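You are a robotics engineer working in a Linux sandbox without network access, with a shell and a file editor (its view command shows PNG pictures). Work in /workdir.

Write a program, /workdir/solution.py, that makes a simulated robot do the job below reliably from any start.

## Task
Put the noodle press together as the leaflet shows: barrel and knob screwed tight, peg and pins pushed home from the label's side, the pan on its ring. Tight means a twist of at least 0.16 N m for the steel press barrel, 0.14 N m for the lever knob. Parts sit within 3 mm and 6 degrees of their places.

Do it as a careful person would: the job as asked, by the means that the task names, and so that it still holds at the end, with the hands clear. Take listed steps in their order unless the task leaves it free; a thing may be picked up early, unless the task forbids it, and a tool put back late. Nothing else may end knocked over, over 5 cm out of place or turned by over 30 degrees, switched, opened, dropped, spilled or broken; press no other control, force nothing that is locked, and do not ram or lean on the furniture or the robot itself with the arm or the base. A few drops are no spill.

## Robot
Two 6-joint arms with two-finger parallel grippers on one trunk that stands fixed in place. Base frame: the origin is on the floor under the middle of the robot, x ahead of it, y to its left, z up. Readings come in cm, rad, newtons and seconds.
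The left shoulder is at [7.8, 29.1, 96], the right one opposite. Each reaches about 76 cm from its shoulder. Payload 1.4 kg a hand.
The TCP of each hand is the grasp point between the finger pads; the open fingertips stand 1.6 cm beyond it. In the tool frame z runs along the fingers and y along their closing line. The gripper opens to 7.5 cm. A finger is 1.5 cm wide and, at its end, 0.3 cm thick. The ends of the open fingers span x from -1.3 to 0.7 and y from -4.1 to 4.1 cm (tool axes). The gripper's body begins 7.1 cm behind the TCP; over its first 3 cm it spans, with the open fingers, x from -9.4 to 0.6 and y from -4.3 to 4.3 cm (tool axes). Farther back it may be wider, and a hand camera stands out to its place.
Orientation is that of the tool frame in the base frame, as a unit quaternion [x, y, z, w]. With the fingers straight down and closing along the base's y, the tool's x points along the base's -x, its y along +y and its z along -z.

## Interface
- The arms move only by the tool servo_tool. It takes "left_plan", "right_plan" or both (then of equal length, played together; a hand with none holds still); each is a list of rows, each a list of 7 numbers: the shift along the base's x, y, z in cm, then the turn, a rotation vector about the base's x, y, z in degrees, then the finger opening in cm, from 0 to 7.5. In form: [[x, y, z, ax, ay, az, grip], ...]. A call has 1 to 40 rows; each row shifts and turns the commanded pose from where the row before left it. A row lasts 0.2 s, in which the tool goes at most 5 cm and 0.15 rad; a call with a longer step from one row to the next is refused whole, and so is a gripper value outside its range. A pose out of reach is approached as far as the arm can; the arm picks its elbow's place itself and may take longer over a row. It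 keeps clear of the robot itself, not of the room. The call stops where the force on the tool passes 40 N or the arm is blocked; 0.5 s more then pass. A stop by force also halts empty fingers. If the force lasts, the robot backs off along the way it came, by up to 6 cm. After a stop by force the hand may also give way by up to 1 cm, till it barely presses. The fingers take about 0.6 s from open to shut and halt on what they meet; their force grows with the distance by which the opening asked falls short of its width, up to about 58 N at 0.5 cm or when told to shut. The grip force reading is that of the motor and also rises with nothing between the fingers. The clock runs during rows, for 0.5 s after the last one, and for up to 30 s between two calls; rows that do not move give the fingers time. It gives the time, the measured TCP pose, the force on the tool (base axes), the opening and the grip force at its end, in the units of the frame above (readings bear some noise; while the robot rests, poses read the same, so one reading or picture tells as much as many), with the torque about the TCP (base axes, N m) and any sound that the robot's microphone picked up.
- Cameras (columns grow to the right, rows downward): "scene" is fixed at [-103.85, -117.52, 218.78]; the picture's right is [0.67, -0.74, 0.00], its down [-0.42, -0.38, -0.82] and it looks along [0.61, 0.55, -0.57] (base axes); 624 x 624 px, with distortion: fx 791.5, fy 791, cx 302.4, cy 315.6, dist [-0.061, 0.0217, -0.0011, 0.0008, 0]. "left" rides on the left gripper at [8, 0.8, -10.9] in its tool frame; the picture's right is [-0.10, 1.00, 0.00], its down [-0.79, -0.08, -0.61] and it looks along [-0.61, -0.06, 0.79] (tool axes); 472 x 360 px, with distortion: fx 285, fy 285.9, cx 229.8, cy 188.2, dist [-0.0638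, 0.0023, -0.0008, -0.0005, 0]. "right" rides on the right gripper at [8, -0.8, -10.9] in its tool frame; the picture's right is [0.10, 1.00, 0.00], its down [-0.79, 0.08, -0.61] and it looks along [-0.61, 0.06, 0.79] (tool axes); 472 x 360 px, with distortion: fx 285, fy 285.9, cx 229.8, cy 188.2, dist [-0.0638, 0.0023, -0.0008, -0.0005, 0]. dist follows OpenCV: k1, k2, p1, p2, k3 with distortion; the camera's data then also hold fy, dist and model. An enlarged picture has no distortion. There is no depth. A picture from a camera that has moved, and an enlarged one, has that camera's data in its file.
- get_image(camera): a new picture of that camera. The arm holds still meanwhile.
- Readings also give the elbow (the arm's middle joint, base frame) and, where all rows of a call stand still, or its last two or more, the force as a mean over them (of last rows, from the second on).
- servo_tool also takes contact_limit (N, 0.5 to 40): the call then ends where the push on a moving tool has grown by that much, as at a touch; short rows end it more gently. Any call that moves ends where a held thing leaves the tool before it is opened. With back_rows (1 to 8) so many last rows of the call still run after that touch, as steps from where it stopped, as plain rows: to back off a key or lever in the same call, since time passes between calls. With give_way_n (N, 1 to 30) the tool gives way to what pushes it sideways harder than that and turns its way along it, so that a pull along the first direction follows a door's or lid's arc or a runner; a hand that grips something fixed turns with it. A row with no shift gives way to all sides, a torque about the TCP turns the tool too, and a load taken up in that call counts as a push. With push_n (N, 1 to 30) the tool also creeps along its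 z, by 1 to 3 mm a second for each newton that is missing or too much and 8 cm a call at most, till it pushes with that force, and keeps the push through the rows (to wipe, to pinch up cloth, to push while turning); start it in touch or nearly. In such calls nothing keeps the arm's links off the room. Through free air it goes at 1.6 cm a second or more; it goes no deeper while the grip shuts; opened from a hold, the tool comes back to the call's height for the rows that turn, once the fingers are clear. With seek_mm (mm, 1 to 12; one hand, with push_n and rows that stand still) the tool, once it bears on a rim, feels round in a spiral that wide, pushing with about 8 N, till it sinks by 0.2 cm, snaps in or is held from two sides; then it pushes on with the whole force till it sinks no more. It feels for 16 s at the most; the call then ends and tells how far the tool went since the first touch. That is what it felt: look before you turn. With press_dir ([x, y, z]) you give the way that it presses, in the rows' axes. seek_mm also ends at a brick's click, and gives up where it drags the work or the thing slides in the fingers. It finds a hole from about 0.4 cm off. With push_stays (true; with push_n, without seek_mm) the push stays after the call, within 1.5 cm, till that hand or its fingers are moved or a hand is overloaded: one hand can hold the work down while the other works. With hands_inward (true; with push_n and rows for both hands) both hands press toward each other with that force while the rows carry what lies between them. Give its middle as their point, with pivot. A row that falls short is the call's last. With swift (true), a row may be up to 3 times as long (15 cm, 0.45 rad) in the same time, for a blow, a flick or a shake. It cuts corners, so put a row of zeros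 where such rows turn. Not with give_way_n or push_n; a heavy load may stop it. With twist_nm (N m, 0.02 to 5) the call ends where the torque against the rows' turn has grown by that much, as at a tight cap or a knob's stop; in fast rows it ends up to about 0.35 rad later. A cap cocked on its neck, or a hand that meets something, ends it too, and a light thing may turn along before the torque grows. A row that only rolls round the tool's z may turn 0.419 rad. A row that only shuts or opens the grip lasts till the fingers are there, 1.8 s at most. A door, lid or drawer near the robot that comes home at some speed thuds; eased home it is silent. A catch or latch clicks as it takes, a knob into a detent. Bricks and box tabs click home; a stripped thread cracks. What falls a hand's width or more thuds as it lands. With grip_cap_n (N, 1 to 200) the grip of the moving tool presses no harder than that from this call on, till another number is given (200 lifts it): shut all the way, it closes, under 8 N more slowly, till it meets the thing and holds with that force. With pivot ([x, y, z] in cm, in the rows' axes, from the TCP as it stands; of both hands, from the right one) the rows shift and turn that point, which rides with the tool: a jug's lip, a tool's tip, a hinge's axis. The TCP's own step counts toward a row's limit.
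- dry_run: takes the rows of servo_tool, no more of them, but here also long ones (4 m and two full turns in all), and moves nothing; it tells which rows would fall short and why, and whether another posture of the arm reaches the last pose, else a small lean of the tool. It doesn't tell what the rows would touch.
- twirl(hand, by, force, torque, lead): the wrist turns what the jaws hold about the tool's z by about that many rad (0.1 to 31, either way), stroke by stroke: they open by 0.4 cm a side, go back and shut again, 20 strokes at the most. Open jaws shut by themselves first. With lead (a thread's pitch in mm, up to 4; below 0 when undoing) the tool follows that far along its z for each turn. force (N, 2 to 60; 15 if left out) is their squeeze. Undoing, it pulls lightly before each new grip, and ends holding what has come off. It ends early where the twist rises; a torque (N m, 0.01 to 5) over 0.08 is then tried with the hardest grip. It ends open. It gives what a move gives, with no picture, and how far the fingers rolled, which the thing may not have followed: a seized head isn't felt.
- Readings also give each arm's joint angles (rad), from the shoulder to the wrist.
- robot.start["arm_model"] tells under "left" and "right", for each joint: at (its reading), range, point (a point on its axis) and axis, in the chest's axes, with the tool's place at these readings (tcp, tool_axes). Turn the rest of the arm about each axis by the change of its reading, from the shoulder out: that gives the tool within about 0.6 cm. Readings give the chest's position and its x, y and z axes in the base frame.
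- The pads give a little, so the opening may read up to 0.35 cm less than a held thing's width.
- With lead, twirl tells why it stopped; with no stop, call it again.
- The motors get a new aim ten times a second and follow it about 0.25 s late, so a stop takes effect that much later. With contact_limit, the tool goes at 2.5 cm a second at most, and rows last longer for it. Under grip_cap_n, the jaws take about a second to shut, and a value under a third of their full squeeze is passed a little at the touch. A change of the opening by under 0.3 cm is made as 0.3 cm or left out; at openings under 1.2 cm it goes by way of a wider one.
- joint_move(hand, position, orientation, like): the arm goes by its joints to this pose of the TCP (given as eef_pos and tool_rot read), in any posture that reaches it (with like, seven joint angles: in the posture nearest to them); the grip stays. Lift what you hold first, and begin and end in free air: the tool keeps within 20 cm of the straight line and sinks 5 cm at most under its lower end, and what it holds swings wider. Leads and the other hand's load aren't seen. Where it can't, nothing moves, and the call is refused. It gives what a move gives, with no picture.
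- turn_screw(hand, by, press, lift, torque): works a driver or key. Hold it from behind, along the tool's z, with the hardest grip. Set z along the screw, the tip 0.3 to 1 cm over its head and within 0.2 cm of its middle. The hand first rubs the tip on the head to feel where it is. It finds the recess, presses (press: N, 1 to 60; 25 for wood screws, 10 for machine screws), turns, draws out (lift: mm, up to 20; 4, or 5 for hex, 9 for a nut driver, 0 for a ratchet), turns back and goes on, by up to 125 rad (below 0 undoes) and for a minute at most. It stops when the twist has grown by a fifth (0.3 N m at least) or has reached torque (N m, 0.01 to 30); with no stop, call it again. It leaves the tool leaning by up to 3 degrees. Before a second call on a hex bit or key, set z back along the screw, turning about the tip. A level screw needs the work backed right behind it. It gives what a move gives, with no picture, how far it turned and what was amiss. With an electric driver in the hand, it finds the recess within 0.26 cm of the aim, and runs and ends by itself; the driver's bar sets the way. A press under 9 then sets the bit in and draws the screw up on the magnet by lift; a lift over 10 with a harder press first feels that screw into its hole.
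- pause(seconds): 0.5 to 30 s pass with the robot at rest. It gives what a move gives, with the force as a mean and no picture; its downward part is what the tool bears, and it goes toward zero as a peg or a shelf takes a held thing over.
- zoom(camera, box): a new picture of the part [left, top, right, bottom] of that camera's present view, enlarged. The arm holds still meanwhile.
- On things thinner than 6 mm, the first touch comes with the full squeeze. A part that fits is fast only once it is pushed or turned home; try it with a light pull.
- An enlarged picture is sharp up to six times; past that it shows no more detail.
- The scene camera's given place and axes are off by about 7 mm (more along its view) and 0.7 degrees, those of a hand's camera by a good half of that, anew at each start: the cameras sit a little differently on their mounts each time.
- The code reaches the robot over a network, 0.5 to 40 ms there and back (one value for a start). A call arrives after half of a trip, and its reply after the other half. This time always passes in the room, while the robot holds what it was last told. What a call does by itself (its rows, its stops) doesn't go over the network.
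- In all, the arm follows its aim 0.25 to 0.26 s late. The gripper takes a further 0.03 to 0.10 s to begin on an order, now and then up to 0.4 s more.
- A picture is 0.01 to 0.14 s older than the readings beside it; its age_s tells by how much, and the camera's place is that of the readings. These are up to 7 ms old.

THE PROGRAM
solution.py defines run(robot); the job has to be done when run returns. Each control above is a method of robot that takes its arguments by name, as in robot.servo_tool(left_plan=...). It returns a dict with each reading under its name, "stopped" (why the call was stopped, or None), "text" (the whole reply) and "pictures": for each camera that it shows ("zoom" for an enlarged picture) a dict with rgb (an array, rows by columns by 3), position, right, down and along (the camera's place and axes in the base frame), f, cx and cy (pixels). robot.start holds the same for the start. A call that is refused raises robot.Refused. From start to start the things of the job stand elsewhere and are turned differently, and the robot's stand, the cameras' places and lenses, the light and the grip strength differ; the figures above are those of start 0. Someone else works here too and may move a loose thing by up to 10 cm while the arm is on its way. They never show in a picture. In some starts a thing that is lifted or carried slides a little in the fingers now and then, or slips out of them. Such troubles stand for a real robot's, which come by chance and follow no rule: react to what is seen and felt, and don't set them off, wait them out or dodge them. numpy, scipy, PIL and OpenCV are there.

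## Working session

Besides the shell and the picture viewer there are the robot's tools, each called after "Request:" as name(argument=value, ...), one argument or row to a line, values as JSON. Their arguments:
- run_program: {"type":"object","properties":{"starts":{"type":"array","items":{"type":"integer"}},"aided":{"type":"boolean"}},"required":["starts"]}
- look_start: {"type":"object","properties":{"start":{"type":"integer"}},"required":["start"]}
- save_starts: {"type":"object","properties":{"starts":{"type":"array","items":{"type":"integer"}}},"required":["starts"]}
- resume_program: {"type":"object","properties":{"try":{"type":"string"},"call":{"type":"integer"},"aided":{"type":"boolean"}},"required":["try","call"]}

Start 0 reads:
time: 0.0
left_eef_pos: [29.79, 15.32, 100.3]
left_tool_rot: [0.004, 1.0, 0.003, 0.004]
left_contact_force: [-0.5, 0.6, 0.2]
left_torque: [0.0, 0.02, -0.02]
left_grip_width: 7.5
left_finger_force: 0.0
left_joint angles: [0.485, 0.175, 0.0, 1.543, 1.421, 1.578, 0.476]
left_elbow: [11.79, 26.9, 121.99]
right_eef_pos: [26.68, -45.63, 100.2]
right_tool_rot: [0.005, 1.0, -0.004, -0.002]
right_contact_force: [-0.4, 0.0, 1.0]
right_torque: [-0.03, 0.02, 0.01]
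right_grip_width: 7.5
right_finger_force: 0.1
right_joint angles: [-0.553, 0.091, 0.0, 1.644, 1.405, 1.581, -0.543]
right_elbow: [9.7, -32.3, 122.3]
chest position: [-0.01, -0.01, 96.02]
chest axes: [[1.0, -0.0002, 0.0], [0.0002, 1.0, 0.0], [0.0, 0.0, 1.0]]
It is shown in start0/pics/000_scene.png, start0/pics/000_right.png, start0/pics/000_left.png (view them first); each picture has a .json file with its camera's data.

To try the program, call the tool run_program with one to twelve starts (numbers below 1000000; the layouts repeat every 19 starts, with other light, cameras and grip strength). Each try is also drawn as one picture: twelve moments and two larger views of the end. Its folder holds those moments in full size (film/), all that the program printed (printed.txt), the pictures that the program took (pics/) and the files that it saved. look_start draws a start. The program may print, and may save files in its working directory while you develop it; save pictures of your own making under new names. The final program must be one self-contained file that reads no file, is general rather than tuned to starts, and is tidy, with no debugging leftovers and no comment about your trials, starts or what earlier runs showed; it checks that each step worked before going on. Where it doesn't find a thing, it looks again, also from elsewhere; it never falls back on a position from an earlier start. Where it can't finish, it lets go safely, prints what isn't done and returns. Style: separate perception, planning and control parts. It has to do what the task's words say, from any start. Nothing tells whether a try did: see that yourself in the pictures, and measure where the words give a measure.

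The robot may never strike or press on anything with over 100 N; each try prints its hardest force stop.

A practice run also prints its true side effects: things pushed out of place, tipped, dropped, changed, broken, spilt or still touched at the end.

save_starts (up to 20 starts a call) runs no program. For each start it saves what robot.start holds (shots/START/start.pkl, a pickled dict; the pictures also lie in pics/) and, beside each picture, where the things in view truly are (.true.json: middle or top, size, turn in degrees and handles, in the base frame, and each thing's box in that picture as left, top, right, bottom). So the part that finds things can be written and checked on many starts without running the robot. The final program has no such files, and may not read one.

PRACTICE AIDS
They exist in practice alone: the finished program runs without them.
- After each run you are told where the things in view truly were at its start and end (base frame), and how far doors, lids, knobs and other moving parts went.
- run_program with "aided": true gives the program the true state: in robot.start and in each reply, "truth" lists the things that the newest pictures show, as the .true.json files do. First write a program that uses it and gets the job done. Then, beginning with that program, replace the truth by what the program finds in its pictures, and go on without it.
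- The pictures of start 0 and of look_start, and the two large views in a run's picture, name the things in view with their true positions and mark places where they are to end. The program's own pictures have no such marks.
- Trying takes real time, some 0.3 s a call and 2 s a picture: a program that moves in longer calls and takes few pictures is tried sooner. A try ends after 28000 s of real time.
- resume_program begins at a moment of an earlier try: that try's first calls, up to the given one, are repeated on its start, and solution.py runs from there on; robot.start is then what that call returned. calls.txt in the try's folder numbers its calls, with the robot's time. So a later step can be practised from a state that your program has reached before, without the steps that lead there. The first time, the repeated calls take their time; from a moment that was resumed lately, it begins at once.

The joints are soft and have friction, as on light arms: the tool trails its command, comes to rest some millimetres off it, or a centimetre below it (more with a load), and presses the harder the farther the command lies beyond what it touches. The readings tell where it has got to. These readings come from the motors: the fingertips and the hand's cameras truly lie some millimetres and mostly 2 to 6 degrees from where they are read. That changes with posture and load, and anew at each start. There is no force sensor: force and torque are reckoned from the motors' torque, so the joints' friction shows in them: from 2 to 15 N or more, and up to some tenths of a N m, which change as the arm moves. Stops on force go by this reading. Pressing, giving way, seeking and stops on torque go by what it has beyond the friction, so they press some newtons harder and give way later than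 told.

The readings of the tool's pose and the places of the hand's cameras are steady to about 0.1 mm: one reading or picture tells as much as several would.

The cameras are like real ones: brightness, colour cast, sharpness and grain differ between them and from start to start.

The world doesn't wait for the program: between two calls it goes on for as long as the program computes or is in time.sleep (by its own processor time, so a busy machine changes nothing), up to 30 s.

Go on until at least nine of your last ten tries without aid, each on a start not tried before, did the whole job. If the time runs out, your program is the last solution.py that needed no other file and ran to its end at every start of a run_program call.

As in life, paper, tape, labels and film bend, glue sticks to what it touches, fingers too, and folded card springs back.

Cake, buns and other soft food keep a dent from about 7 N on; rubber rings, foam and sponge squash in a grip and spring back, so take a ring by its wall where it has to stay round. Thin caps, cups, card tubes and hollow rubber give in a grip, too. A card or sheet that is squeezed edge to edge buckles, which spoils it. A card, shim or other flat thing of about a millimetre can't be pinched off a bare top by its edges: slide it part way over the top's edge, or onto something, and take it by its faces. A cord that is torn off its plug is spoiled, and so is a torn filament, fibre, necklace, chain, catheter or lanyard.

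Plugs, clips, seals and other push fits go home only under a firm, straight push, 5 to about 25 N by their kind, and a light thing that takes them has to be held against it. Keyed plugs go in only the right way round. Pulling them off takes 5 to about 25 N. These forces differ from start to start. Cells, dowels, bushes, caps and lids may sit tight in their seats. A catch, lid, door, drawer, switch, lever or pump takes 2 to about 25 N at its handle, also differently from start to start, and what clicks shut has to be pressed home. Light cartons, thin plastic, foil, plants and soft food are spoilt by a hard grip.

```bash
cd /workdir; ls -laR . | head -50; cat start0/pics/*.json; nproc; free -g; python3 -V
```

```text
.:
total 16
drwxr-xr-x  4 agent agent 4096 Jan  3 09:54 .
drwxr-xr-x 22 root  root  4096 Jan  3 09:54 ..
drwxr-xr-x  2 agent agent 4096 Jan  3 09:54 pics
drwxr-xr-x  3 agent agent 4096 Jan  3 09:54 start0

./pics:
total 8
drwxr-xr-x 2 agent agent 4096 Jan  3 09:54 .
drwxr-xr-x 4 agent agent 4096 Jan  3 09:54 ..

./start0:
total 12
drwxr-xr-x 3 agent agent 4096 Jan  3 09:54 .
drwxr-xr-x 4 agent agent 4096 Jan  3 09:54 ..
drwxr-xr-x 2 agent agent 4096 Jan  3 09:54 pics

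./start0/pics:
total 1040
drwxr-xr-x 2 agent agent   4096 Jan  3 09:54 .
drwxr-xr-x 3 agent agent   4096 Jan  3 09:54 ..
-rw-r--r-- 1 agent agent    277 Jan  1  1970 000_left.json
-rw-r--r-- 1 agent agent 254910 Jan  1  1970 000_left.png
-rw-r--r-- 1 agent agent    276 Jan  1  1970 000_right.json
-rw-r--r-- 1 agent agent 259679 Jan  1  1970 000_right.png
-rw-r--r-- 1 agent agent    275 Jan  1  1970 000_scene.json
-rw-r--r-- 1 agent agent 520351 Jan  1  1970 000_scene.png
{"position": [21.78, 16.15, 111.09], "right": [0.1058, 0.9943, 0.0063], "down": [0.7824, -0.0872, 0.6168], "along": [0.6138, -0.0604, -0.7872], "f": 285.0, "cx": 229.8, "cy": 188.2, "fy": 285.9, "dist": [-0.0638, 0.0023, -0.0008, -0.0005, 0], "model": "radial", "age_s": 0.027}{"position": [18.77, -46.17, 111.1], "right": [-0.0878, 0.9961, -0.0082], "down": [0.7903, 0.0747, 0.6082], "along": [0.6065, 0.047, -0.7937], "f": 285.0, "cx": 229.8, "cy": 188.2, "fy": 285.9, "dist": [-0.0638, 0.0023, -0.0008, -0.0005, 0], "model": "radial", "age_s": 0.032}{"position": [-103.85, -117.52, 218.78], "right": [0.6679, -0.7442, 0.0], "down": [-0.422, -0.3787, -0.8237], "along": [0.613, 0.5502, -0.567], "f": 791.5, "cx": 302.4, "cy": 315.6, "fy": 791.0, "dist": [-0.061, 0.0217, -0.0011, 0.0008, 0], "model": "radial", "age_s": 0.049}2
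               total        used        free      shared  buff/cache   available
Mem:               3           0           3           0           0           3
Swap:              0           0           0
Python 3.13.15
```

View /workdir/start0/pics/000_scene.png

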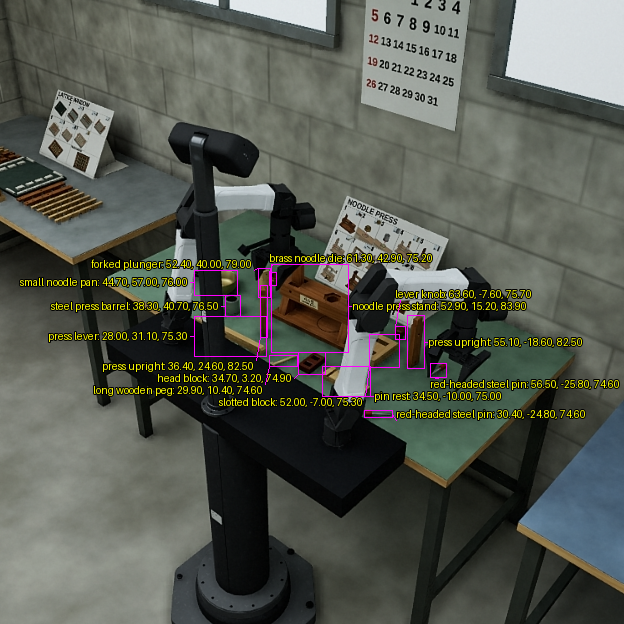

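View /workdir/start0/pics/000_right.png

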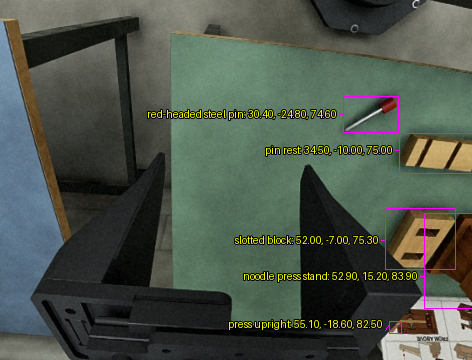

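View /workdir/start0/pics/000_left.png

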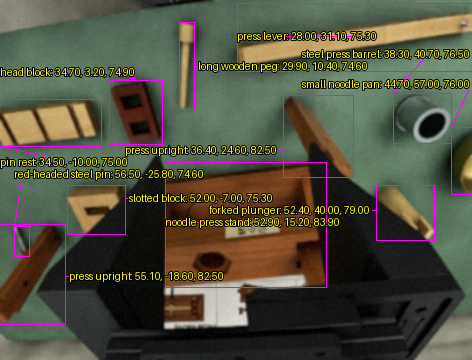

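Request:
save_starts(
  starts=[0,1,2,3,4,5,6,7,8,9,10,11,12,13,14,15,16,17,18],
)

```text
shots/0: start.pkl, pics/000_scene.true.json, pics/000_right.true.json, pics/000_left.true.json
shots/1: start.pkl, pics/000_scene.true.json, pics/000_right.true.json, pics/000_left.true.json
shots/2: start.pkl, pics/000_scene.true.json, pics/000_right.true.json, pics/000_left.true.json
shots/3: start.pkl, pics/000_scene.true.json, pics/000_right.true.json, pics/000_left.true.json
shots/4: start.pkl, pics/000_scene.true.json, pics/000_right.true.json, pics/000_left.true.json
shots/5: start.pkl, pics/000_scene.true.json, pics/000_right.true.json, pics/000_left.true.json
shots/6: start.pkl, pics/000_scene.true.json, pics/000_right.true.json, pics/000_left.true.json
shots/7: start.pkl, pics/000_scene.true.json, pics/000_right.true.json, pics/000_left.true.json
shots/8: start.pkl, pics/000_scene.true.json, pics/000_right.true.json, pics/000_left.true.json
shots/9: start.pkl, pics/000_scene.true.json, pics/000_right.true.json, pics/000_left.true.json
shots/10: start.pkl, pics/000_scene.true.json, pics/000_right.true.json, pics/000_left.true.json
shots/11: start.pkl, pics/000_scene.true.json, pics/000_right.true.json, pics/000_left.true.json
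shots/12: start.pkl, pics/000_scene.true.json, pics/000_right.true.json, pics/000_left.true.json
shots/13: start.pkl, pics/000_scene.true.json, pics/000_right.true.json, pics/000_left.true.json
shots/14: start.pkl, pics/000_scene.true.json, pics/000_right.true.json, pics/000_left.true.json
shots/15: start.pkl, pics/000_scene.true.json, pics/000_right.true.json, pics/000_left.true.json
shots/16: start.pkl, pics/000_scene.true.json, pics/000_right.true.json, pics/000_left.true.json
shots/17: start.pkl, pics/000_scene.true.json, pics/000_right.true.json, pics/000_left.true.json
shots/18: start.pkl, pics/000_scene.true.json, pics/000_right.true.json, pics/000_left.true.json
```

```bash
cd /workdir; cat > solution.py <<'EOF'
import json
def run(robot):
    s = robot.start
    print({k:(v if k not in('pictures',) else list(v)) for k,v in s.items()})
    print([m for m in dir(robot) if not m.startswith('_')])
    r = robot.zoom(camera='scene', box=[310,185,460,335])
    print(r['text'])
    r = robot.zoom(camera='scene', box=[330,190,410,270])
    r = robot.zoom(camera='scene', box=[380,215,460,295])
    r = robot.zoom(camera='scene', box=[250,250,380,380])
    r = robot.zoom(camera='scene', box=[180,230,460,430])
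EOF
python3 -c "import cv2,scipy,numpy;print(cv2.__version__,scipy.__version__,numpy.__version__)"; pip list 2>/dev/null; which gcc g++ cc clang
```

```text
4.12.0 1.16.1 2.3.5which: no gcc in (/usr/local/sbin:/usr/local/bin:/usr/sbin:/usr/bin:/sbin:/bin)
which: no g++ in (/usr/local/sbin:/usr/local/bin:/usr/sbin:/usr/bin:/sbin:/bin)
which: no cc in (/usr/local/sbin:/usr/local/bin:/usr/sbin:/usr/bin:/sbin:/bin)
which: no clang in (/usr/local/sbin:/usr/local/bin:/usr/sbin:/usr/bin:/sbin:/bin)
```

Request:
run_program(
  starts=[0],
  aided=true,
)

```text
start 0: the program ran to its end; ended at 0 s after 5 calls; force stops 0; side effects: none; picture: runs/002_start0/film.png
truly, at the start (base frame, cm): noodle press stand middle [52.9, 15.2, 83.9], turned -87.0 degrees; brass noodle die middle [61.3, 42.9, 75.2], turned -36.0 degrees; forked plunger middle [52.4, 40.0, 79.0], turned 163.0 degrees; press upright middle [55.1, -18.6, 82.5], turned 0.0 degrees; press upright middle [36.4, 24.6, 82.5], turned -130.0 degrees; head block middle [34.7, 3.2, 74.9], turned -87.0 degrees; press lever middle [28.0, 31.1, 75.3], turned 93.0 degrees; long wooden peg middle [29.9, 10.4, 74.6], turned -104.0 degrees; red-headed steel pin middle [30.4, -24.8, 74.6], turned -137.0 degrees; red-headed steel pin middle [56.5, -25.8, 74.6], turned 82.0 degrees; small noodle pan middle [44.7, 57.0, 76.0], turned -162.0 degrees; steel press barrel middle [38.3, 40.7, 76.5], turned 119.0 degrees; lever knob middle [63.6, -7.6, 75.7], turned -87.0 degrees; pin rest middle [34.5, -10.0, 75.0], turned -90.0 degrees; slotted block middle [52.0, -7.0, 75.3], turned -90.0 degrees
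truly, at the end (base frame, cm): noodle press stand middle [52.9, 15.2, 83.9], turned -87.0 degrees; brass noodle die middle [61.3, 42.9, 75.2], turned -36.0 degrees; forked plunger middle [52.4, 40.0, 79.0], turned 163.0 degrees; press upright middle [55.1, -18.6, 82.5], turned 0.0 degrees; press upright middle [36.4, 24.6, 82.5], turned -130.0 degrees; head block middle [34.7, 3.2, 74.9], turned -87.0 degrees; press lever middle [28.0, 31.1, 75.3], turned 93.0 degrees; long wooden peg middle [29.9, 10.4, 74.6], turned -104.0 degrees; red-headed steel pin middle [30.4, -24.8, 74.6], turned -137.0 degrees; red-headed steel pin middle [56.5, -25.8, 74.6], turned 82.0 degrees; small noodle pan middle [44.7, 57.0, 76.0], turned -162.0 degrees; steel press barrel middle [38.3, 40.7, 76.5], turned 119.0 degrees; lever knob middle [63.6, -7.6, 75.7], turned -87.0 degrees; pin rest middle [34.5, -10.0, 75.0], turned -90.0 degrees; slotted block middle [52.0, -7.0, 75.3], turned -90.0 degrees
, 'size': [1.6, 7.4, 1.6], 'yaw': -137.0, 'tilt': 4, 'foot_top_z': [73.6, 75.7]}, {'name': 'red-headed steel pin', 'centre': [56.5, -25.8, 74.6], 'size': [1.6, 7.4, 1.6], 'yaw': 82.0, 'tilt': 4, 'foot_top_z': [73.6, 75.7]}, {'name': 'small noodle pan', 'centre': [44.7, 57.0, 76.0], 'size': [10.4, 17.4, 4.0], 'yaw': -162.0, 'tilt': 0, 'foot_top_z': [74.0, 78.0]}, {'name': 'steel press barrel', 'centre': [38.3, 40.7, 76.5], 'size': [5.1, 5.1, 5.0], 'yaw': 119.0, 'tilt': 0, 'foot_top_z': [74.0, 79.0]}, {'name': 'lever knob', 'centre': [63.6, -7.6, 75.7], 'size': [3.2, 3.2, 3.5], 'yaw': -87.0, 'tilt': 0, 'foot_top_z': [74.0, 77.5]}, {'name': 'pin rest', 'centre': [34.5, -10.0, 75.0], 'size': [14.0, 4.4, 2.0], 'yaw': -90.0, 'tilt': 0, 'foot_top_z': [74.0, 76.0]}, {'name': 'slotted block', 'centre':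 [52.0, -7.0, 75.3], 'size': [8.0, 12.0, 2.6], 'yaw': -90.0, 'tilt': 0, 'foot_top_z': [74.0, 76.6]}], 'pictures': ['scene', 'right', 'left'], 'arm_model': {'left': {'at': [0.48503, 0.17488, 0.0, 1.54287, 1.42087, 1.5783, 0.4763], 'range': [[-2.58309, 3.01942], [-1.53589, 2.05949], [0.0, 0.0], [0.03491, 3.05433], [-1.53589, 1.53589], [0.03491, 3.10669], [-2.05949, 2.05949]], 'point': [[6.0, 30.0, -4.09], [7.77, 29.07, 0.0], [7.77, 29.07, 0.0], [11.83, 26.93, 26.0], [34.05, 15.22, 28.35], [37.56, 13.37, 20.96], [34.09, 15.23, 17.42]], 'axis': [[0.0, 0.0, -1.0], [0.4662, 0.8847, 0.0], [0.0, 0.0, 0.0], [0.4662, 0.8847, 0.0], [0.4662, 0.8847, 0.0], [0.8847, -0.4662, 0.0031], [-0.0063, -0.0053, 1.0]], 'slides': [False, False, False, False, False, False, False], 'tcp': [29.77, 15.34, 4.29], 'tool_axes': [[-0.9999, 0.0086, -0.0062], [0.0086, 1.0, 0.0053], [0.0063, 0.0053, -1.0]]}, 'right': {'at': [-0.55257, 0.09111, 0.0, 1.64375, 1.40586, 1.58057, -0.54262], 'range': [[-2.58309, 3.01942], [-1.53589, 2.05949], [0.0, 0.0], [0.03491, 3.05433], [-1.53589, 1.53589], [0.03491, 3.10669], [-2.05949, 2.05949]], 'point': [[6.0, -30.0, -4.09], [7.7, -31.05, 0.0], [7.7, -31.05, 0.0], [9.75, -32.31, 26.29], [31.16, -45.51, 28.21], [34.52, -47.59, 20.81], [31.14, -45.54, 17.28]], 'axis': [[0.0, 0.0, 1.0], [0.5249, 0.8512, 0.0], [0.0, 0.0, 0.0], [0.5249, 0.8512, 0.0], [0.5249, 0.8512, 0.0], [-0.8512, 0.5249, -0.0008], [-0.0044, -0.0088, -1.0]], 'slides': [False, False, False, False, False, False, False], 'tcp': [26.69, -45.62, 4.2], 'tool_axes': [[-0.9999, 0.01, 0.0043], [0.01, 0.9999, -0.0088], [-0.0044, -0.0088, -1.0]]}}}
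['Refused', 'start']
4.14 times; it has an f, cx and cy of its own
```

```bash
cd /workdir; ls -R runs | head -60; cat runs/002_start0/printed.txt | head -c 6000; echo; cat runs/002_start0/calls.txt; cat shots/0/pics/000_scene.true.json; cat runs/002_start0/pics/*zoom*.json
```

```text
runs:
002_start0

runs/002_start0:
calls.txt
film
film.png
pics
printed.txt
solution.py

runs/002_start0/film:
00_0s.png
01_0s.png
02_0s.png
03_0s.png
04_0s.png
05_0s.png
06_0s.png
07_0s.png
08_0s.png
09_0s.png
10_0s.png
11_0s.png

runs/002_start0/pics:
000_left.json
000_left.png
000_right.json
000_right.png
000_scene.json
000_scene.png
001_zoom.json
001_zoom.png
002_zoom.json
002_zoom.png
003_zoom.json
003_zoom.png
004_zoom.json
004_zoom.png
005_zoom.json
005_zoom.png
{'stopped': None, 'text': 'time: 0.0\nleft_eef_pos: [29.79, 15.32, 100.3]\nleft_tool_rot: [0.004, 1.0, 0.003, 0.004]\nleft_contact_force: [-0.5, 0.6, 0.2]\nleft_torque: [0.0, 0.02, -0.02]\nleft_grip_width: 7.5\nleft_finger_force: 0.0\nleft_joint angles: [0.485, 0.175, 0.0, 1.543, 1.421, 1.578, 0.476]\nleft_elbow: [11.79, 26.9, 121.99]\nright_eef_pos: [26.68, -45.63, 100.2]\nright_tool_rot: [0.005, 1.0, -0.004, -0.002]\nright_contact_force: [-0.4, 0.0, 1.0]\nright_torque: [-0.03, 0.02, 0.01]\nright_grip_width: 7.5\nright_finger_force: 0.1\nright_joint angles: [-0.553, 0.091, 0.0, 1.644, 1.405, 1.581, -0.543]\nright_elbow: [9.7, -32.3, 122.3]\nchest position: [-0.01, -0.01, 96.02]\nchest axes: [[1.0, -0.0002, 0.0], [0.0002, 1.0, 0.0], [0.0, 0.0, 1.0]]', 'time': 0.0, 'left_eef_pos': [29.79, 15.32, 100.3], 'left_tool_rot': [0.004, 1.0, 0.003, 0.004], 'left_contact_force': [-0.5, 0.6, 0.2], 'left_torque': [0.0, 0.02, -0.02], 'left_grip_width': 7.5, 'left_finger_force': 0.0, 'left_joint angles': [0.485, 0.175, 0.0, 1.543, 1.421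, 1.578, 0.476], 'left_elbow': [11.79, 26.9, 121.99], 'right_eef_pos': [26.68, -45.63, 100.2], 'right_tool_rot': [0.005, 1.0, -0.004, -0.002], 'right_contact_force': [-0.4, 0.0, 1.0], 'right_torque': [-0.03, 0.02, 0.01], 'right_grip_width': 7.5, 'right_finger_force': 0.1, 'right_joint angles': [-0.553, 0.091, 0.0, 1.644, 1.405, 1.581, -0.543], 'right_elbow': [9.7, -32.3, 122.3], 'chest position': [-0.01, -0.01, 96.02], 'chest axes': [[1.0, -0.0002, 0.0], [0.0002, 1.0, 0.0], [0.0, 0.0, 1.0]], 'truth': [{'name': 'noodle press stand', 'centre': [52.9, 15.2, 83.9], 'size': [30.0, 15.0, 19.9], 'yaw': -87.0, 'tilt': 0, 'foot_top_z': [74.0, 93.9]}, {'name': 'brass noodle die', 'centre': [61.3, 42.9, 75.2], 'size': [5.6, 4.8, 2.5], 'yaw': -36.0, 'tilt': 0, 'foot_top_z': [74.0, 76.5]}, {'name': 'forked plunger', 'centre': [52.4, 40.0, 79.0], 'size': [3.5, 3.5, 10.1], 'yaw': 163.0, 'tilt': 0, 'foot_top_z': [74.0, 84.1]}, {'name': 'press upright', 'centre': [55.1, -18.6, 82.5], 'size': [4.0, 1.6, 17.0], 'yaw': 0.0, 'tilt': 0, 'foot_top_z': [74.0, 91.0]}, {'name': 'press upright', 'centre': [36.4, 24.6, 82.5], 'size': [4.0, 1.6, 17.0], 'yaw': -130.0, 'tilt': 0, 'foot_top_z': [74.0, 91.0]}, {'name': 'head block', 'centre': [34.7, 3.2, 74.9], 'size': [4.2, 7.6, 1.8], 'yaw': -87.0, 'tilt': 0, 'foot_top_z': [74.0, 75.8]}, {'name': 'press lever', 'centre': [28.0, 31.1, 75.3], 'size': [28.1, 1.8, 2.6], 'yaw': 93.0, 'tilt': 0, 'foot_top_z': [74.0, 76.6]}, {'name': 'long wooden peg', 'centre': [29.9, 10.4, 74.6], 'size': [1.6, 10.2, 1.6], 'yaw': -104.0, 'tilt': 3, 'foot_top_z': [73.6, 75.7]}, {'name': 'red-headed steel pin', 'centre': [30.4, -24.8, 74.6], 'size': [1.6, 7.4, 1.6], 'yaw': -137.0, 'tilt': 4, 'foot_top_z': [73.6, 75.7]}, {'name': 'red-headed steel pin', 'centre': [56.5, -25.8,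 74.6], 'size': [1.6, 7.4, 1.6], 'yaw': 82.0, 'tilt': 4, 'foot_top_z': [73.6, 75.7]}, {'name': 'small noodle pan', 'centre': [44.7, 57.0, 76.0], 'size': [10.4, 17.4, 4.0], 'yaw': -162.0, 'tilt': 0, 'foot_top_z': [74.0, 78.0]}, {'name': 'steel press barrel', 'centre': [38.3, 40.7, 76.5], 'size': [5.1, 5.1, 5.0], 'yaw': 119.0, 'tilt': 0, 'foot_top_z': [74.0, 79.0]}, {'name': 'lever knob', 'centre': [63.6, -7.6, 75.7], 'size': [3.2, 3.2, 3.5], 'yaw': -87.0, 'tilt': 0, 'foot_top_z': [74.0, 77.5]}, {'name': 'pin rest', 'centre': [34.5, -10.0, 75.0], 'size': [14.0, 4.4, 2.0], 'yaw': -90.0, 'tilt': 0, 'foot_top_z': [74.0, 76.0]}, {'name': 'slotted block', 'centre': [52.0, -7.0, 75.3], 'size': [8.0, 12.0, 2.6], 'yaw': -90.0, 'tilt': 0, 'foot_top_z': [74.0, 76.6]}], 'pictures': ['scene', 'right', 'left'], 'arm_model': {'left': {'at': [0.48503, 0.17488, 0.0, 1.54287, 1.42087, 1.5783, 0.4763], 'range': [[-2.58309, 3.01942], [-1.53589, 2.05949], [0.0, 0.0], [0.03491, 3.05433], [-1.53589, 1.53589], [0.03491, 3.10669], [-2.05949, 2.05949]], 'point': [[6.0, 30.0, -4.09], [7.77, 29.07, 0.0], [7.77, 29.07, 0.0], [11.83, 26.93, 26.0], [34.05, 15.22, 28.35], [37.56, 13.37, 20.96], [34.09, 15.23, 17.42]], 'axis': [[0.0, 0.0, -1.0], [0.4662, 0.8847, 0.0], [0.0, 0.0, 0.0], [0.4662, 0.8847, 0.0], [0.4662, 0.8847, 0.0], [0.8847, -0.4662, 0.0031], [-0.0063, -0.0053, 1.0]], 'slides': [False, False, False, False, False, False, False], 'tcp': [29.77, 15.34, 4.29], 'tool_axes': [[-0.9999, 0.0086, -0.0062], [0.0086, 1.0, 0.0053], [0.0063, 0.0053, -1.0]]}, 'right': {'at': [-0.55257, 0.09111, 0.0, 1.64375, 1.40586, 1.58057, -0.54262], 'range': [[-2.58309, 3.01942], [-1.53589, 2.05949], [0.0, 0.0], [0.03491, 3.05433], [-1.53589, 1.53589], [0.03491, 3.10669], [-2.05949, 2.05949]], 'point': [[6.0, -30.0,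 -4.09], [7.7, -31.05, 0.0], [7.7, -31.05, 0.0], [9.75, -32.31, 26.29], [31.16, -45.51, 28.21], [34.52, -47.59, 20.81], [31.14, -45.54, 17.28]], 'axis': [[0.0, 0.0, 1.0], [0.5249, 0.8512, 0.0], [0.0, 0.0, 0.0], [0.5249, 0.8512, 0.0], [0.5249, 0.8512, 0.0], [-0.8512, 0.5249, -0.0008], [-0.0044, -0.0088, -1.0]], 'slides': [False, False, False, False, False, False, False], 'tcp': [26.69, -45.62, 4.2], 'tool_axes': [[-0.9999, 0.01, 0.0043], [0.01, 0.9999, -0.0088], [-0.0044, -0.0088, -1.0]]}}}
['Refused', 'start']
4.14 times; it has an f, cx and cy of its own

1 0.0 s zoom
2 0.0 s zoom
3 0.1 s zoom
4 0.1 s zoom
5 0.1 s zoom
{"time_s": 0.0, "things": [{"name": "noodle press stand", "centre": [52.9, 15.2, 83.9], "size": [30.0, 15.0, 19.9], "yaw": -87.0, "tilt": 0, "foot_top_z": [74.0, 93.9], "box": [271, 264, 348, 352]}, {"name": "brass noodle die", "centre": [61.3, 42.9, 75.2], "size": [5.6, 4.8, 2.5], "yaw": -36.0, "tilt": 0, "foot_top_z": [74.0, 76.5], "box": [269, 272, 276, 285]}, {"name": "forked plunger", "centre": [52.4, 40.0, 79.0], "size": [3.5, 3.5, 10.1], "yaw": 163.0, "tilt": 0, "foot_top_z": [74.0, 84.1], "box": [258, 268, 270, 297]}, {"name": "press upright", "centre": [55.1, -18.6, 82.5], "size": [4.0, 1.6, 17.0], "yaw": 0.0, "tilt": 0, "foot_top_z": [74.0, 91.0], "box": [407, 315, 424, 368]}, {"name": "press upright", "centre": [36.4, 24.6, 82.5], "size": [4.0, 1.6, 17.0], "yaw": -130.0, "tilt": 0, "foot_top_z": [74.0, 91.0], "box": [260, 285, 267, 337]}, {"name": "head block", "centre": [34.7, 3.2, 74.9], "size": [4.2, 7.6, 1.8], "yaw": -87.0, "tilt": 0, "foot_top_z": [74.0, 75.8], "box": [298, 352, 325, 374]}, {"name": "press lever", "centre": [28.0, 31.1, 75.3], "size": [28.1, 1.8, 2.6], "yaw": 93.0, "tilt": 0, "foot_top_z": [74.0, 76.6], "box": [194, 316, 266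, 356]}, {"name": "long wooden peg", "centre": [29.9, 10.4, 74.6], "size": [1.6, 10.2, 1.6], "yaw": -104.0, "tilt": 3, "foot_top_z": [73.6, 75.7], "box": [269, 355, 297, 366]}, {"name": "red-headed steel pin", "centre": [30.4, -24.8, 74.6], "size": [1.6, 7.4, 1.6], "yaw": -137.0, "tilt": 4, "foot_top_z": [73.6, 75.7], "box": [364, 410, 392, 417]}, {"name": "red-headed steel pin", "centre": [56.5, -25.8, 74.6], "size": [1.6, 7.4, 1.6], "yaw": 82.0, "tilt": 4, "foot_top_z": [73.6, 75.7], "box": [430, 363, 446, 377]}, {"name": "small noodle pan", "centre": [44.7, 57.0, 76.0], "size": [10.4, 17.4, 4.0], "yaw": -162.0, "tilt": 0, "foot_top_z": [74.0, 78.0], "box": [194, 270, 237, 295]}, {"name": "steel press barrel", "centre": [38.3, 40.7, 76.5], "size": [5.1, 5.1, 5.0], "yaw": 119.0, "tilt": 0, "foot_top_z": [74.0, 79.0], "box": [225, 295, 240, 316]}, {"name": "lever knob", "centre": [63.6, -7.6, 75.7], "size": [3.2, 3.2, 3.5], "yaw": -87.0, "tilt": 0, "foot_top_z": [74.0, 77.5], "box": [395, 326, 405, 339]}, {"name": "pin rest", "centre": [34.5, -10.0, 75.0], "size": [14.0, 4.4, 2.0], "yaw": -90.0, "tilt": 0, "foot_top_z": [74.0, 76.0], "box": [322, 366, 370, 396]}, {"name": "slotted block", "centre": [52.0, -7.0, 75.3], "size": [8.0, 12.0, 2.6], "yaw": -90.0, "tilt": 0, "foot_top_z": [74.0, 76.6], "box": [369, 334, 399, 367]}]}{"position": [-103.85, -117.52, 218.78], "right": [0.6679, -0.7442, 0.0], "down": [-0.422, -0.3787, -0.8237], "along": [0.613, 0.5502, -0.567], "f": 3280.6, "cx": -31.5, "cy": 543.0, "age_s": 0.046}{"position": [-103.85, -117.52, 218.78], "right": [0.6679, -0.7442, 0.0], "down": [-0.422, -0.3787, -0.8237], "along": [0.613, 0.5502, -0.567], "f": 6153.6, "cx": -214.4, "cy": 978.9, "age_s": 0.022}{"position": [-103.85, -117.52, 218.78], "right": [0.6679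, -0.7442, 0.0], "down": [-0.422, -0.3787, -0.8237], "along": [0.613, 0.5502, -0.567], "f": 6147.3, "cx": -603.2, "cy": 783.6, "age_s": 0.052}{"position": [-103.85, -117.52, 218.78], "right": [0.6679, -0.7442, 0.0], "down": [-0.422, -0.3787, -0.8237], "along": [0.613, 0.5502, -0.567], "f": 3793.6, "cx": 251.5, "cy": 314.7, "age_s": 0.029}{"position": [-103.85, -117.52, 218.78], "right": [0.6679, -0.7442, 0.0], "down": [-0.422, -0.3787, -0.8237], "along": [0.613, 0.5502, -0.567], "f": 1758.2, "cx": 272.7, "cy": 279.5, "age_s": 0.049}
```

View /workdir/runs/002_start0/film.png

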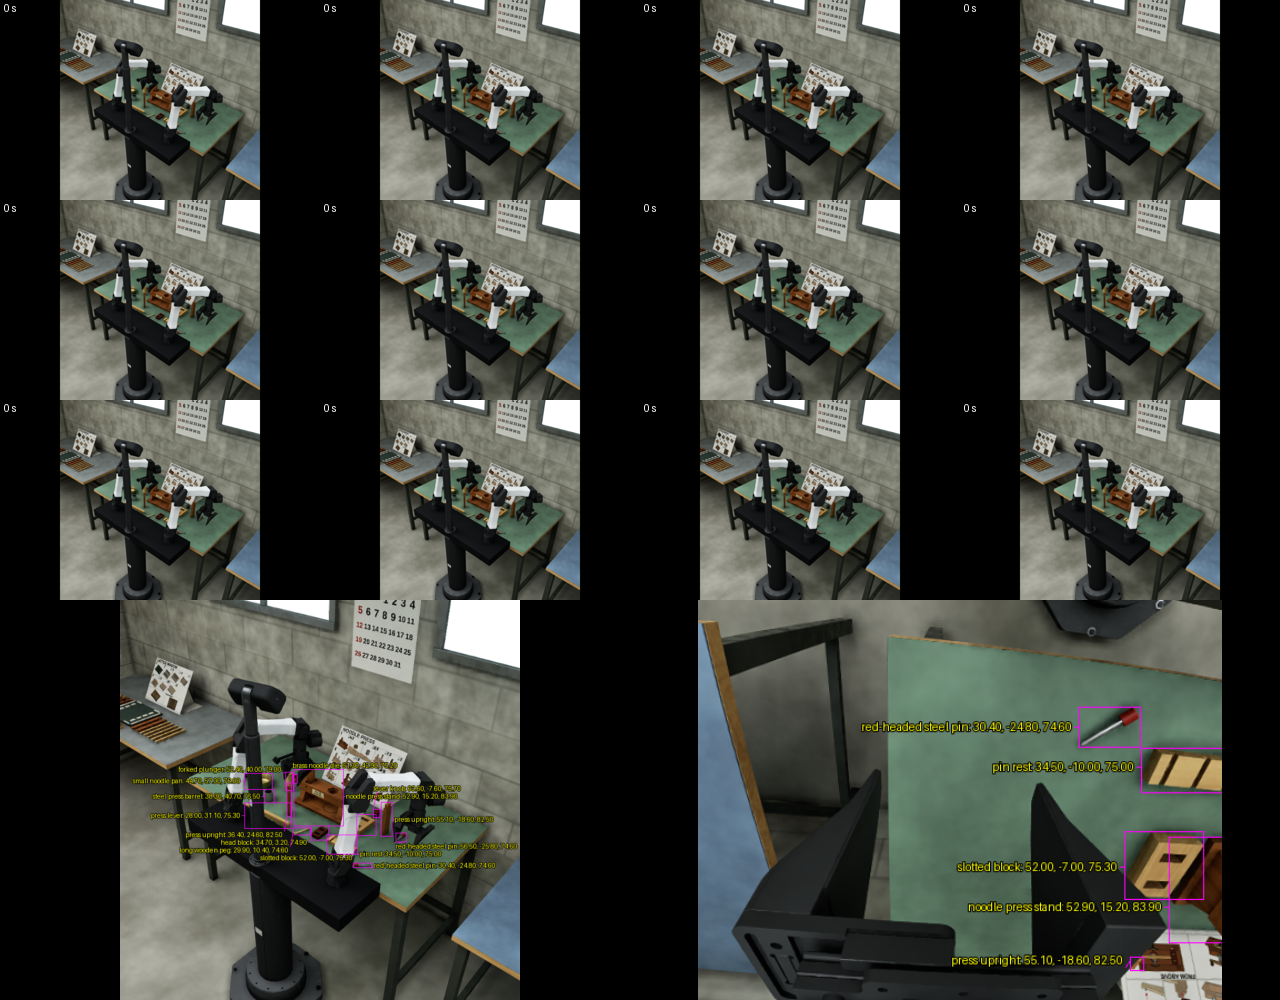

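View /workdir/runs/002_start0/pics/001_zoom.png

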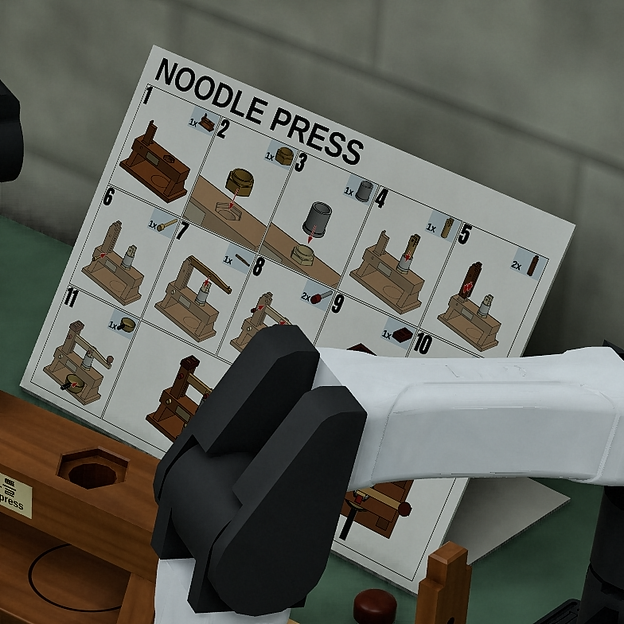

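View /workdir/runs/002_start0/pics/004_zoom.png

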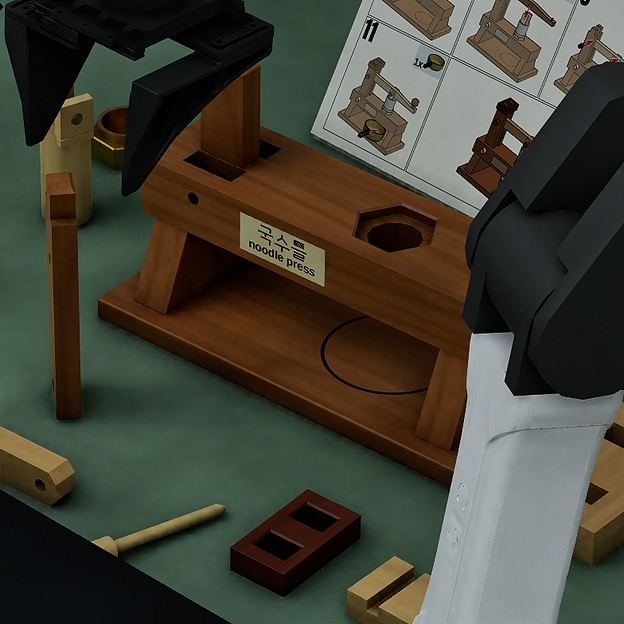

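```bash
cd /workdir; cat > /tmp/t.py <<'EOF'
import json,glob
for s in range(19):
    d={}
    for c in('scene','left','right'):
        for t in json.load(open(f'shots/{s}/pics/000_{c}.true.json'))['things']:
            d[(t['name'],tuple(t['centre']))]=t
    print('start',s, ' | '.join(f"{t['name'].split()[-1]} {t['centre'][0]:.0f},{t['centre'][1]:.0f},{t['centre'][2]:.1f} {t['yaw']:.0f}" for t in d.values()))
EOF
python3 /tmp/t.py
```

```text
start 0 stand 53,15,83.9 -87 | die 61,43,75.2 -36 | plunger 52,40,79.0 163 | upright 55,-19,82.5 0 | upright 36,25,82.5 -130 | block 35,3,74.9 -87 | lever 28,31,75.3 93 | peg 30,10,74.6 -104 | pin 30,-25,74.6 -137 | pin 56,-26,74.6 82 | pan 45,57,76.0 -162 | barrel 38,41,76.5 119 | knob 64,-8,75.7 -87 | rest 34,-10,75.0 -90 | block 52,-7,75.3 -90
start 1 stand 54,27,83.9 94 | die 32,52,75.2 -62 | plunger 60,8,79.0 64 | upright 32,-4,82.5 -28 | upright 66,-12,82.5 -102 | block 68,1,74.9 -164 | lever 34,22,75.3 -109 | peg 45,2,74.6 5 | pin 55,-13,74.6 -114 | pin 49,-20,74.6 -123 | pan 59,62,76.0 5 | barrel 45,49,76.5 -71 | knob 40,-18,75.7 -148 | rest 40,-5,75.0 -90 | block 57,-2,75.3 -90
start 2 stand 55,10,83.9 77 | die 32,25,75.2 68 | plunger 31,53,79.0 44 | upright 33,6,82.5 -73 | upright 46,-36,82.5 36 | block 61,-27,74.9 -173 | lever 26,15,75.3 -88 | peg 41,-16,74.6 -170 | pin 33,-17,75.6 -72 | pin 50,-24,74.6 -1 | pan 52,46,76.0 -160 | barrel 33,43,76.5 -13 | knob 62,-13,75.7 88 | rest 33,-17,75.0 -72
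start 3 stand 56,28,83.9 -90 | die 36,18,75.2 -77 | plunger 68,20,79.0 118 | upright 69,4,82.5 -97 | upright 32,8,82.5 28 | block 55,-10,74.9 -9 | lever 44,26,75.3 -84 | peg 47,-7,74.6 14 | pin 39,0,75.6 -90 | pin 33,-11,74.6 -98 | pan 49,65,76.0 111 | barrel 38,50,76.5 31 | knob 40,-14,75.7 -7 | rest 40,0,75.0 -90 | block 57,3,75.3 -90
start 4 stand 50,6,83.9 117 | die 47,29,75.2 -36 | plunger 26,5,79.0 -130 | upright 55,-25,82.5 10 | upright 68,-25,82.5 175 | block 52,-33,74.9 -176 | lever 33,47,75.3 112 | peg 36,-16,75.6 -96 | pin 35,-38,74.6 -176 | pin 44,-16,74.6 -180 | pan 56,48,76.0 -84 | barrel 63,33,76.5 82 | knob 70,-31,75.7 148 | rest 34,-21,75.0 -96
start 5 stand 58,21,83.9 87 | die 32,48,75.2 176 | plunger 69,53,79.0 -170 | upright 49,2,82.5 148 | upright 45,10,82.5 -44 | block 75,-16,74.9 -87 | lever 37,18,75.3 -97 | peg 30,-6,74.6 47 | pin 46,-19,74.6 14 | pin 54,-30,74.6 -36 | pan 49,54,76.0 -57 | barrel 33,56,76.5 177 | knob 38,-29,75.7 -91 | rest 40,-10,75.0 -90 | block 57,-7,75.3 -90
start 6 stand 52,24,83.9 -94 | die 29,20,75.2 119 | plunger 36,66,79.0 -17 | upright 29,-4,82.5 93 | upright 50,-12,82.5 -154 | block 75,-10,74.9 -159 | lever 38,44,75.3 91 | peg 33,-21,74.6 119 | pin 36,22,74.6 150 | pin 52,-20,74.6 -78 | pan 65,62,76.0 -74 | barrel 32,58,76.5 -113 | knob 37,-29,75.7 76 | rest 34,-5,75.0 -90 | block 52,-2,75.3 -90
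start 7 stand 54,26,83.9 -91 | die 48,46,75.2 -9 | plunger 38,58,79.0 164 | upright 67,-22,82.5 57 | upright 30,-11,82.5 147 | block 73,-8,74.9 -122 | lever 35,23,75.3 -128 | peg 35,6,75.6 -76 | pin 41,-24,74.6 -149 | pin 25,5,74.6 16 | pan 71,60,76.0 163 | barrel 40,42,76.5 150 | knob 40,-16,75.7 -119
start 8 stand 54,28,83.9 -64 | die 56,52,75.2 43 | plunger 30,50,79.0 106 | upright 57,-15,82.5 -55 | upright 40,-3,82.5 -72 | block 70,-6,74.9 -94 | lever 32,33,75.3 -111 | peg 27,11,74.6 22 | pin 37,-11,74.6 77 | pin 45,-13,74.6 23 | pan 64,70,76.0 15 | barrel 35,61,76.5 -120 | knob 37,-18,75.7 77
start 9 stand 54,28,83.9 -91 | die 59,52,75.2 -169 | plunger 41,38,79.0 -4 | upright 70,17,82.5 119 | upright 69,23,82.5 -12 | block 53,-12,74.9 174 | lever 36,56,75.3 81 | peg 46,-15,74.6 -12 | pin 34,-14,74.6 108 | pin 34,-5,74.6 -165 | pan 54,71,76.0 -75 | barrel 67,55,76.5 18 | knob 34,20,75.7 87 | rest 40,0,75.0 -90 | block 57,3,75.3 -90
start 10 stand 53,28,83.9 90 | die 32,48,75.2 -51 | plunger 64,47,79.0 168 | upright 40,9,82.5 103 | upright 55,-24,82.5 16 | block 64,-16,74.9 -133 | lever 27,18,75.3 -90 | peg 35,4,74.6 93 | pin 37,-8,75.6 -83 | pin 38,-20,74.6 109 | pan 50,58,76.0 -89 | barrel 39,33,76.5 110 | knob 47,-16,75.7 -63 | rest 37,-8,75.0 -83 | block 52,-2,75.3 -90
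start 11 stand 45,14,83.9 -91 | die 58,26,75.2 -74 | plunger 44,44,79.0 -164 | upright 54,-24,82.5 98 | upright 58,7,82.5 -131 | block 42,-28,74.9 106 | lever 30,22,75.3 -93 | peg 36,-10,74.6 25 | pin 59,-30,74.6 117 | pin 20,-13,74.6 -176 | pan 35,57,76.0 131 | barrel 63,42,76.5 130 | knob 57,-16,75.7 -39 | rest 30,-15,75.0 -90
start 12 stand 50,18,83.9 -90 | die 29,38,75.2 -154 | plunger 39,28,79.0 -13 | upright 64,-1,82.5 -150 | upright 66,14,82.5 -99 | block 64,-24,74.9 -14 | lever 30,19,75.3 -102 | peg 39,18,74.6 -171 | pin 45,-24,74.6 -43 | pin 27,-5,74.6 -123 | pan 54,46,76.0 -20 | barrel 39,50,76.5 56 | knob 26,-18,75.7 130 | rest 34,-10,75.0 -90 | block 52,-7,75.3 -90
start 13 stand 45,20,83.9 90 | die 42,45,75.2 114 | plunger 59,55,79.0 -69 | upright 41,0,82.5 -169 | upright 62,6,82.5 159 | block 54,-11,74.9 -100 | lever 60,30,75.3 88 | peg 32,16,74.6 -8 | pin 54,-22,74.6 -141 | pin 32,-18,74.6 -10 | pan 45,57,76.0 89 | barrel 31,53,76.5 -25 | knob 28,3,75.7 -84 | rest 34,-5,75.0 -90
start 14 stand 48,33,83.9 0 | die 35,66,75.2 -70 | plunger 46,57,79.0 173 | upright 43,14,82.5 -179 | upright 52,19,82.5 9 | block 61,12,74.9 9 | lever 50,48,75.3 16 | peg 32,11,74.6 -85 | pin 46,-7,74.6 -69 | pin 46,-15,74.6 38 | pan 50,74,76.0 110 | barrel 31,46,76.5 177 | knob 65,-10,75.7 42 | rest 30,0,75.0 -90 | block 47,3,75.3 -90
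start 15 stand 52,24,83.9 91 | die 31,13,75.2 -130 | plunger 22,40,79.0 56 | upright 34,-25,82.5 -36 | upright 33,4,82.5 -46 | block 58,-16,74.9 -16 | lever 39,52,75.3 49 | peg 36,-15,74.6 -174 | pin 23,6,74.6 18 | pin 41,-25,74.6 110 | pan 60,56,76.0 153 | barrel 32,34,76.5 -48 | knob 56,-6,75.7 -96 | rest 30,-10,75.0 -90 | block 47,-7,75.3 -90
start 16 stand 51,24,83.9 40 | die 34,51,75.2 117 | plunger 28,66,79.0 -18 | upright 30,-21,82.5 -173 | upright 49,-9,82.5 -163 | block 50,-20,74.9 -47 | lever 31,25,75.3 -92 | peg 28,-8,74.6 -176 | pin 28,19,74.6 1 | pin 42,-14,74.6 13 | pan 63,60,76.0 48 | barrel 44,45,76.5 78 | knob 70,-7,75.7 176 | rest 34,-5,75.0 -90 | block 52,-2,75.3 -90
start 17 stand 52,7,83.9 -105 | die 29,30,75.2 -165 | plunger 31,37,79.0 -175 | upright 28,-13,82.5 62 | upright 52,-31,82.5 -9 | block 68,-24,74.9 -154 | lever 33,8,75.3 -111 | peg 27,-22,74.6 -31 | pin 66,-14,74.6 -41 | pin 59,-34,74.6 132 | pan 62,44,76.0 33 | barrel 38,40,76.5 74 | knob 38,-38,75.7 179 | rest 34,-20,75.0 -90 | block 52,-17,75.3 -90
start 18 stand 52,12,83.9 -13 | die 39,37,75.2 67 | plunger 29,44,79.0 -57 | upright 42,-14,82.5 -167 | upright 51,-15,82.5 -159 | block 73,-10,74.9 -104 | lever 30,22,75.3 -80 | peg 27,-19,74.6 151 | pin 60,-22,74.6 112 | pin 36,-27,74.6 112 | pan 55,54,76.0 -114 | barrel 36,48,76.5 6 | knob 28,-5,75.7 -80 | rest 34,-10,75.0 -90 | block 52,-7,75.3 -90
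```

```bash
mkdir -p /workdir/dev; cd /workdir; cat > dev/base.py <<'EOF'
import numpy as np, cv2, json, pickle
from scipy.spatial.transform import Rotation as Rot
np.set_printoptions(precision=2, suppress=True, linewidth=160)
def pose(r,h):
    return np.array(r[h+'_eef_pos']), Rot.from_quat(r[h+'_tool_rot']).as_matrix()
DOWN=np.diag([-1.,1,-1])
def Rz(d): return Rot.from_euler('z',d,degrees=True).as_matrix()
def Ry(d): return Rot.from_euler('y',d,degrees=True).as_matrix()
def Rx(d): return Rot.from_euler('x',d,degrees=True).as_matrix()
class Arm:
    def __init__(s,robot,h):
        s.robot=robot; s.h=h; s.r=robot.start; s.p,s.R=pose(s.r,h); s.g=s.r[h+'_grip_width']
    def go(s,p=None,R=None,g=None,step=3.,ang=.12,rest=1,**kw):
        p=s.p if p is None else np.array(p,float); R=s.R if R is None else R; g=s.g if g is None else g
        d=p-s.p; w=Rot.from_matrix(R@s.R.T).as_rotvec()
        n=int(max(1,np.ceil(np.linalg.norm(d)/step),np.ceil(np.linalg.norm(w)/ang)))
        rows=[[*map(float,d/n),*map(float,np.degrees(w)/n),g]]*n+[[0,0,0,0,0,0,g]]*rest
        for i in range(0,len(rows),40):
            s.r=s.robot.servo_tool(**{s.h+'_plan':rows[i:i+40]},**kw)
        s.p,s.R,s.g=p,R,g
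        q,Q=pose(s.r,s.h)
        print(s.h,'t',s.r['time'],'cmd',p,'err',q-p,np.degrees(Rot.from_matrix(Q@R.T).as_rotvec()),'F',s.r[s.h+'_contact_force'],s.r['stopped'],list(s.r['pictures']))
        return s.r
EOF
cat dev/base.py > solution.py; cat >> solution.py <<'EOF'
def run(robot):
    L=Arm(robot,'left'); R=Arm(robot,'right')
    r=R.go([25,-50,110])
    print(r['text'])
    r=R.go()
    r=R.go([25,-50,111])
    r=R.go([25,-50,112])
    r=R.go([25,-50,111])
    r=R.go([25,-50,110])
    robot.zoom(camera='scene', box=[310,185,460,335])
    L.go([30,15,110])
    L.go([40,10,108],Ry(-20)@DOWN)
    robot.get_image(camera='left')
    L.go([52,10,108],Ry(-20)@DOWN)
    robot.get_image(camera='left')
    r=robot.zoom(camera='left', box=[100,20,360,220]); print(r['text'])
    r=robot.dry_run(left_plan=[[10,0,0,0,0,0,7.5],[10,0,0,0,0,0,7.5],[10,0,0,0,0,0,7.5]]); print(r)
EOF
```

```text
(no output)
```

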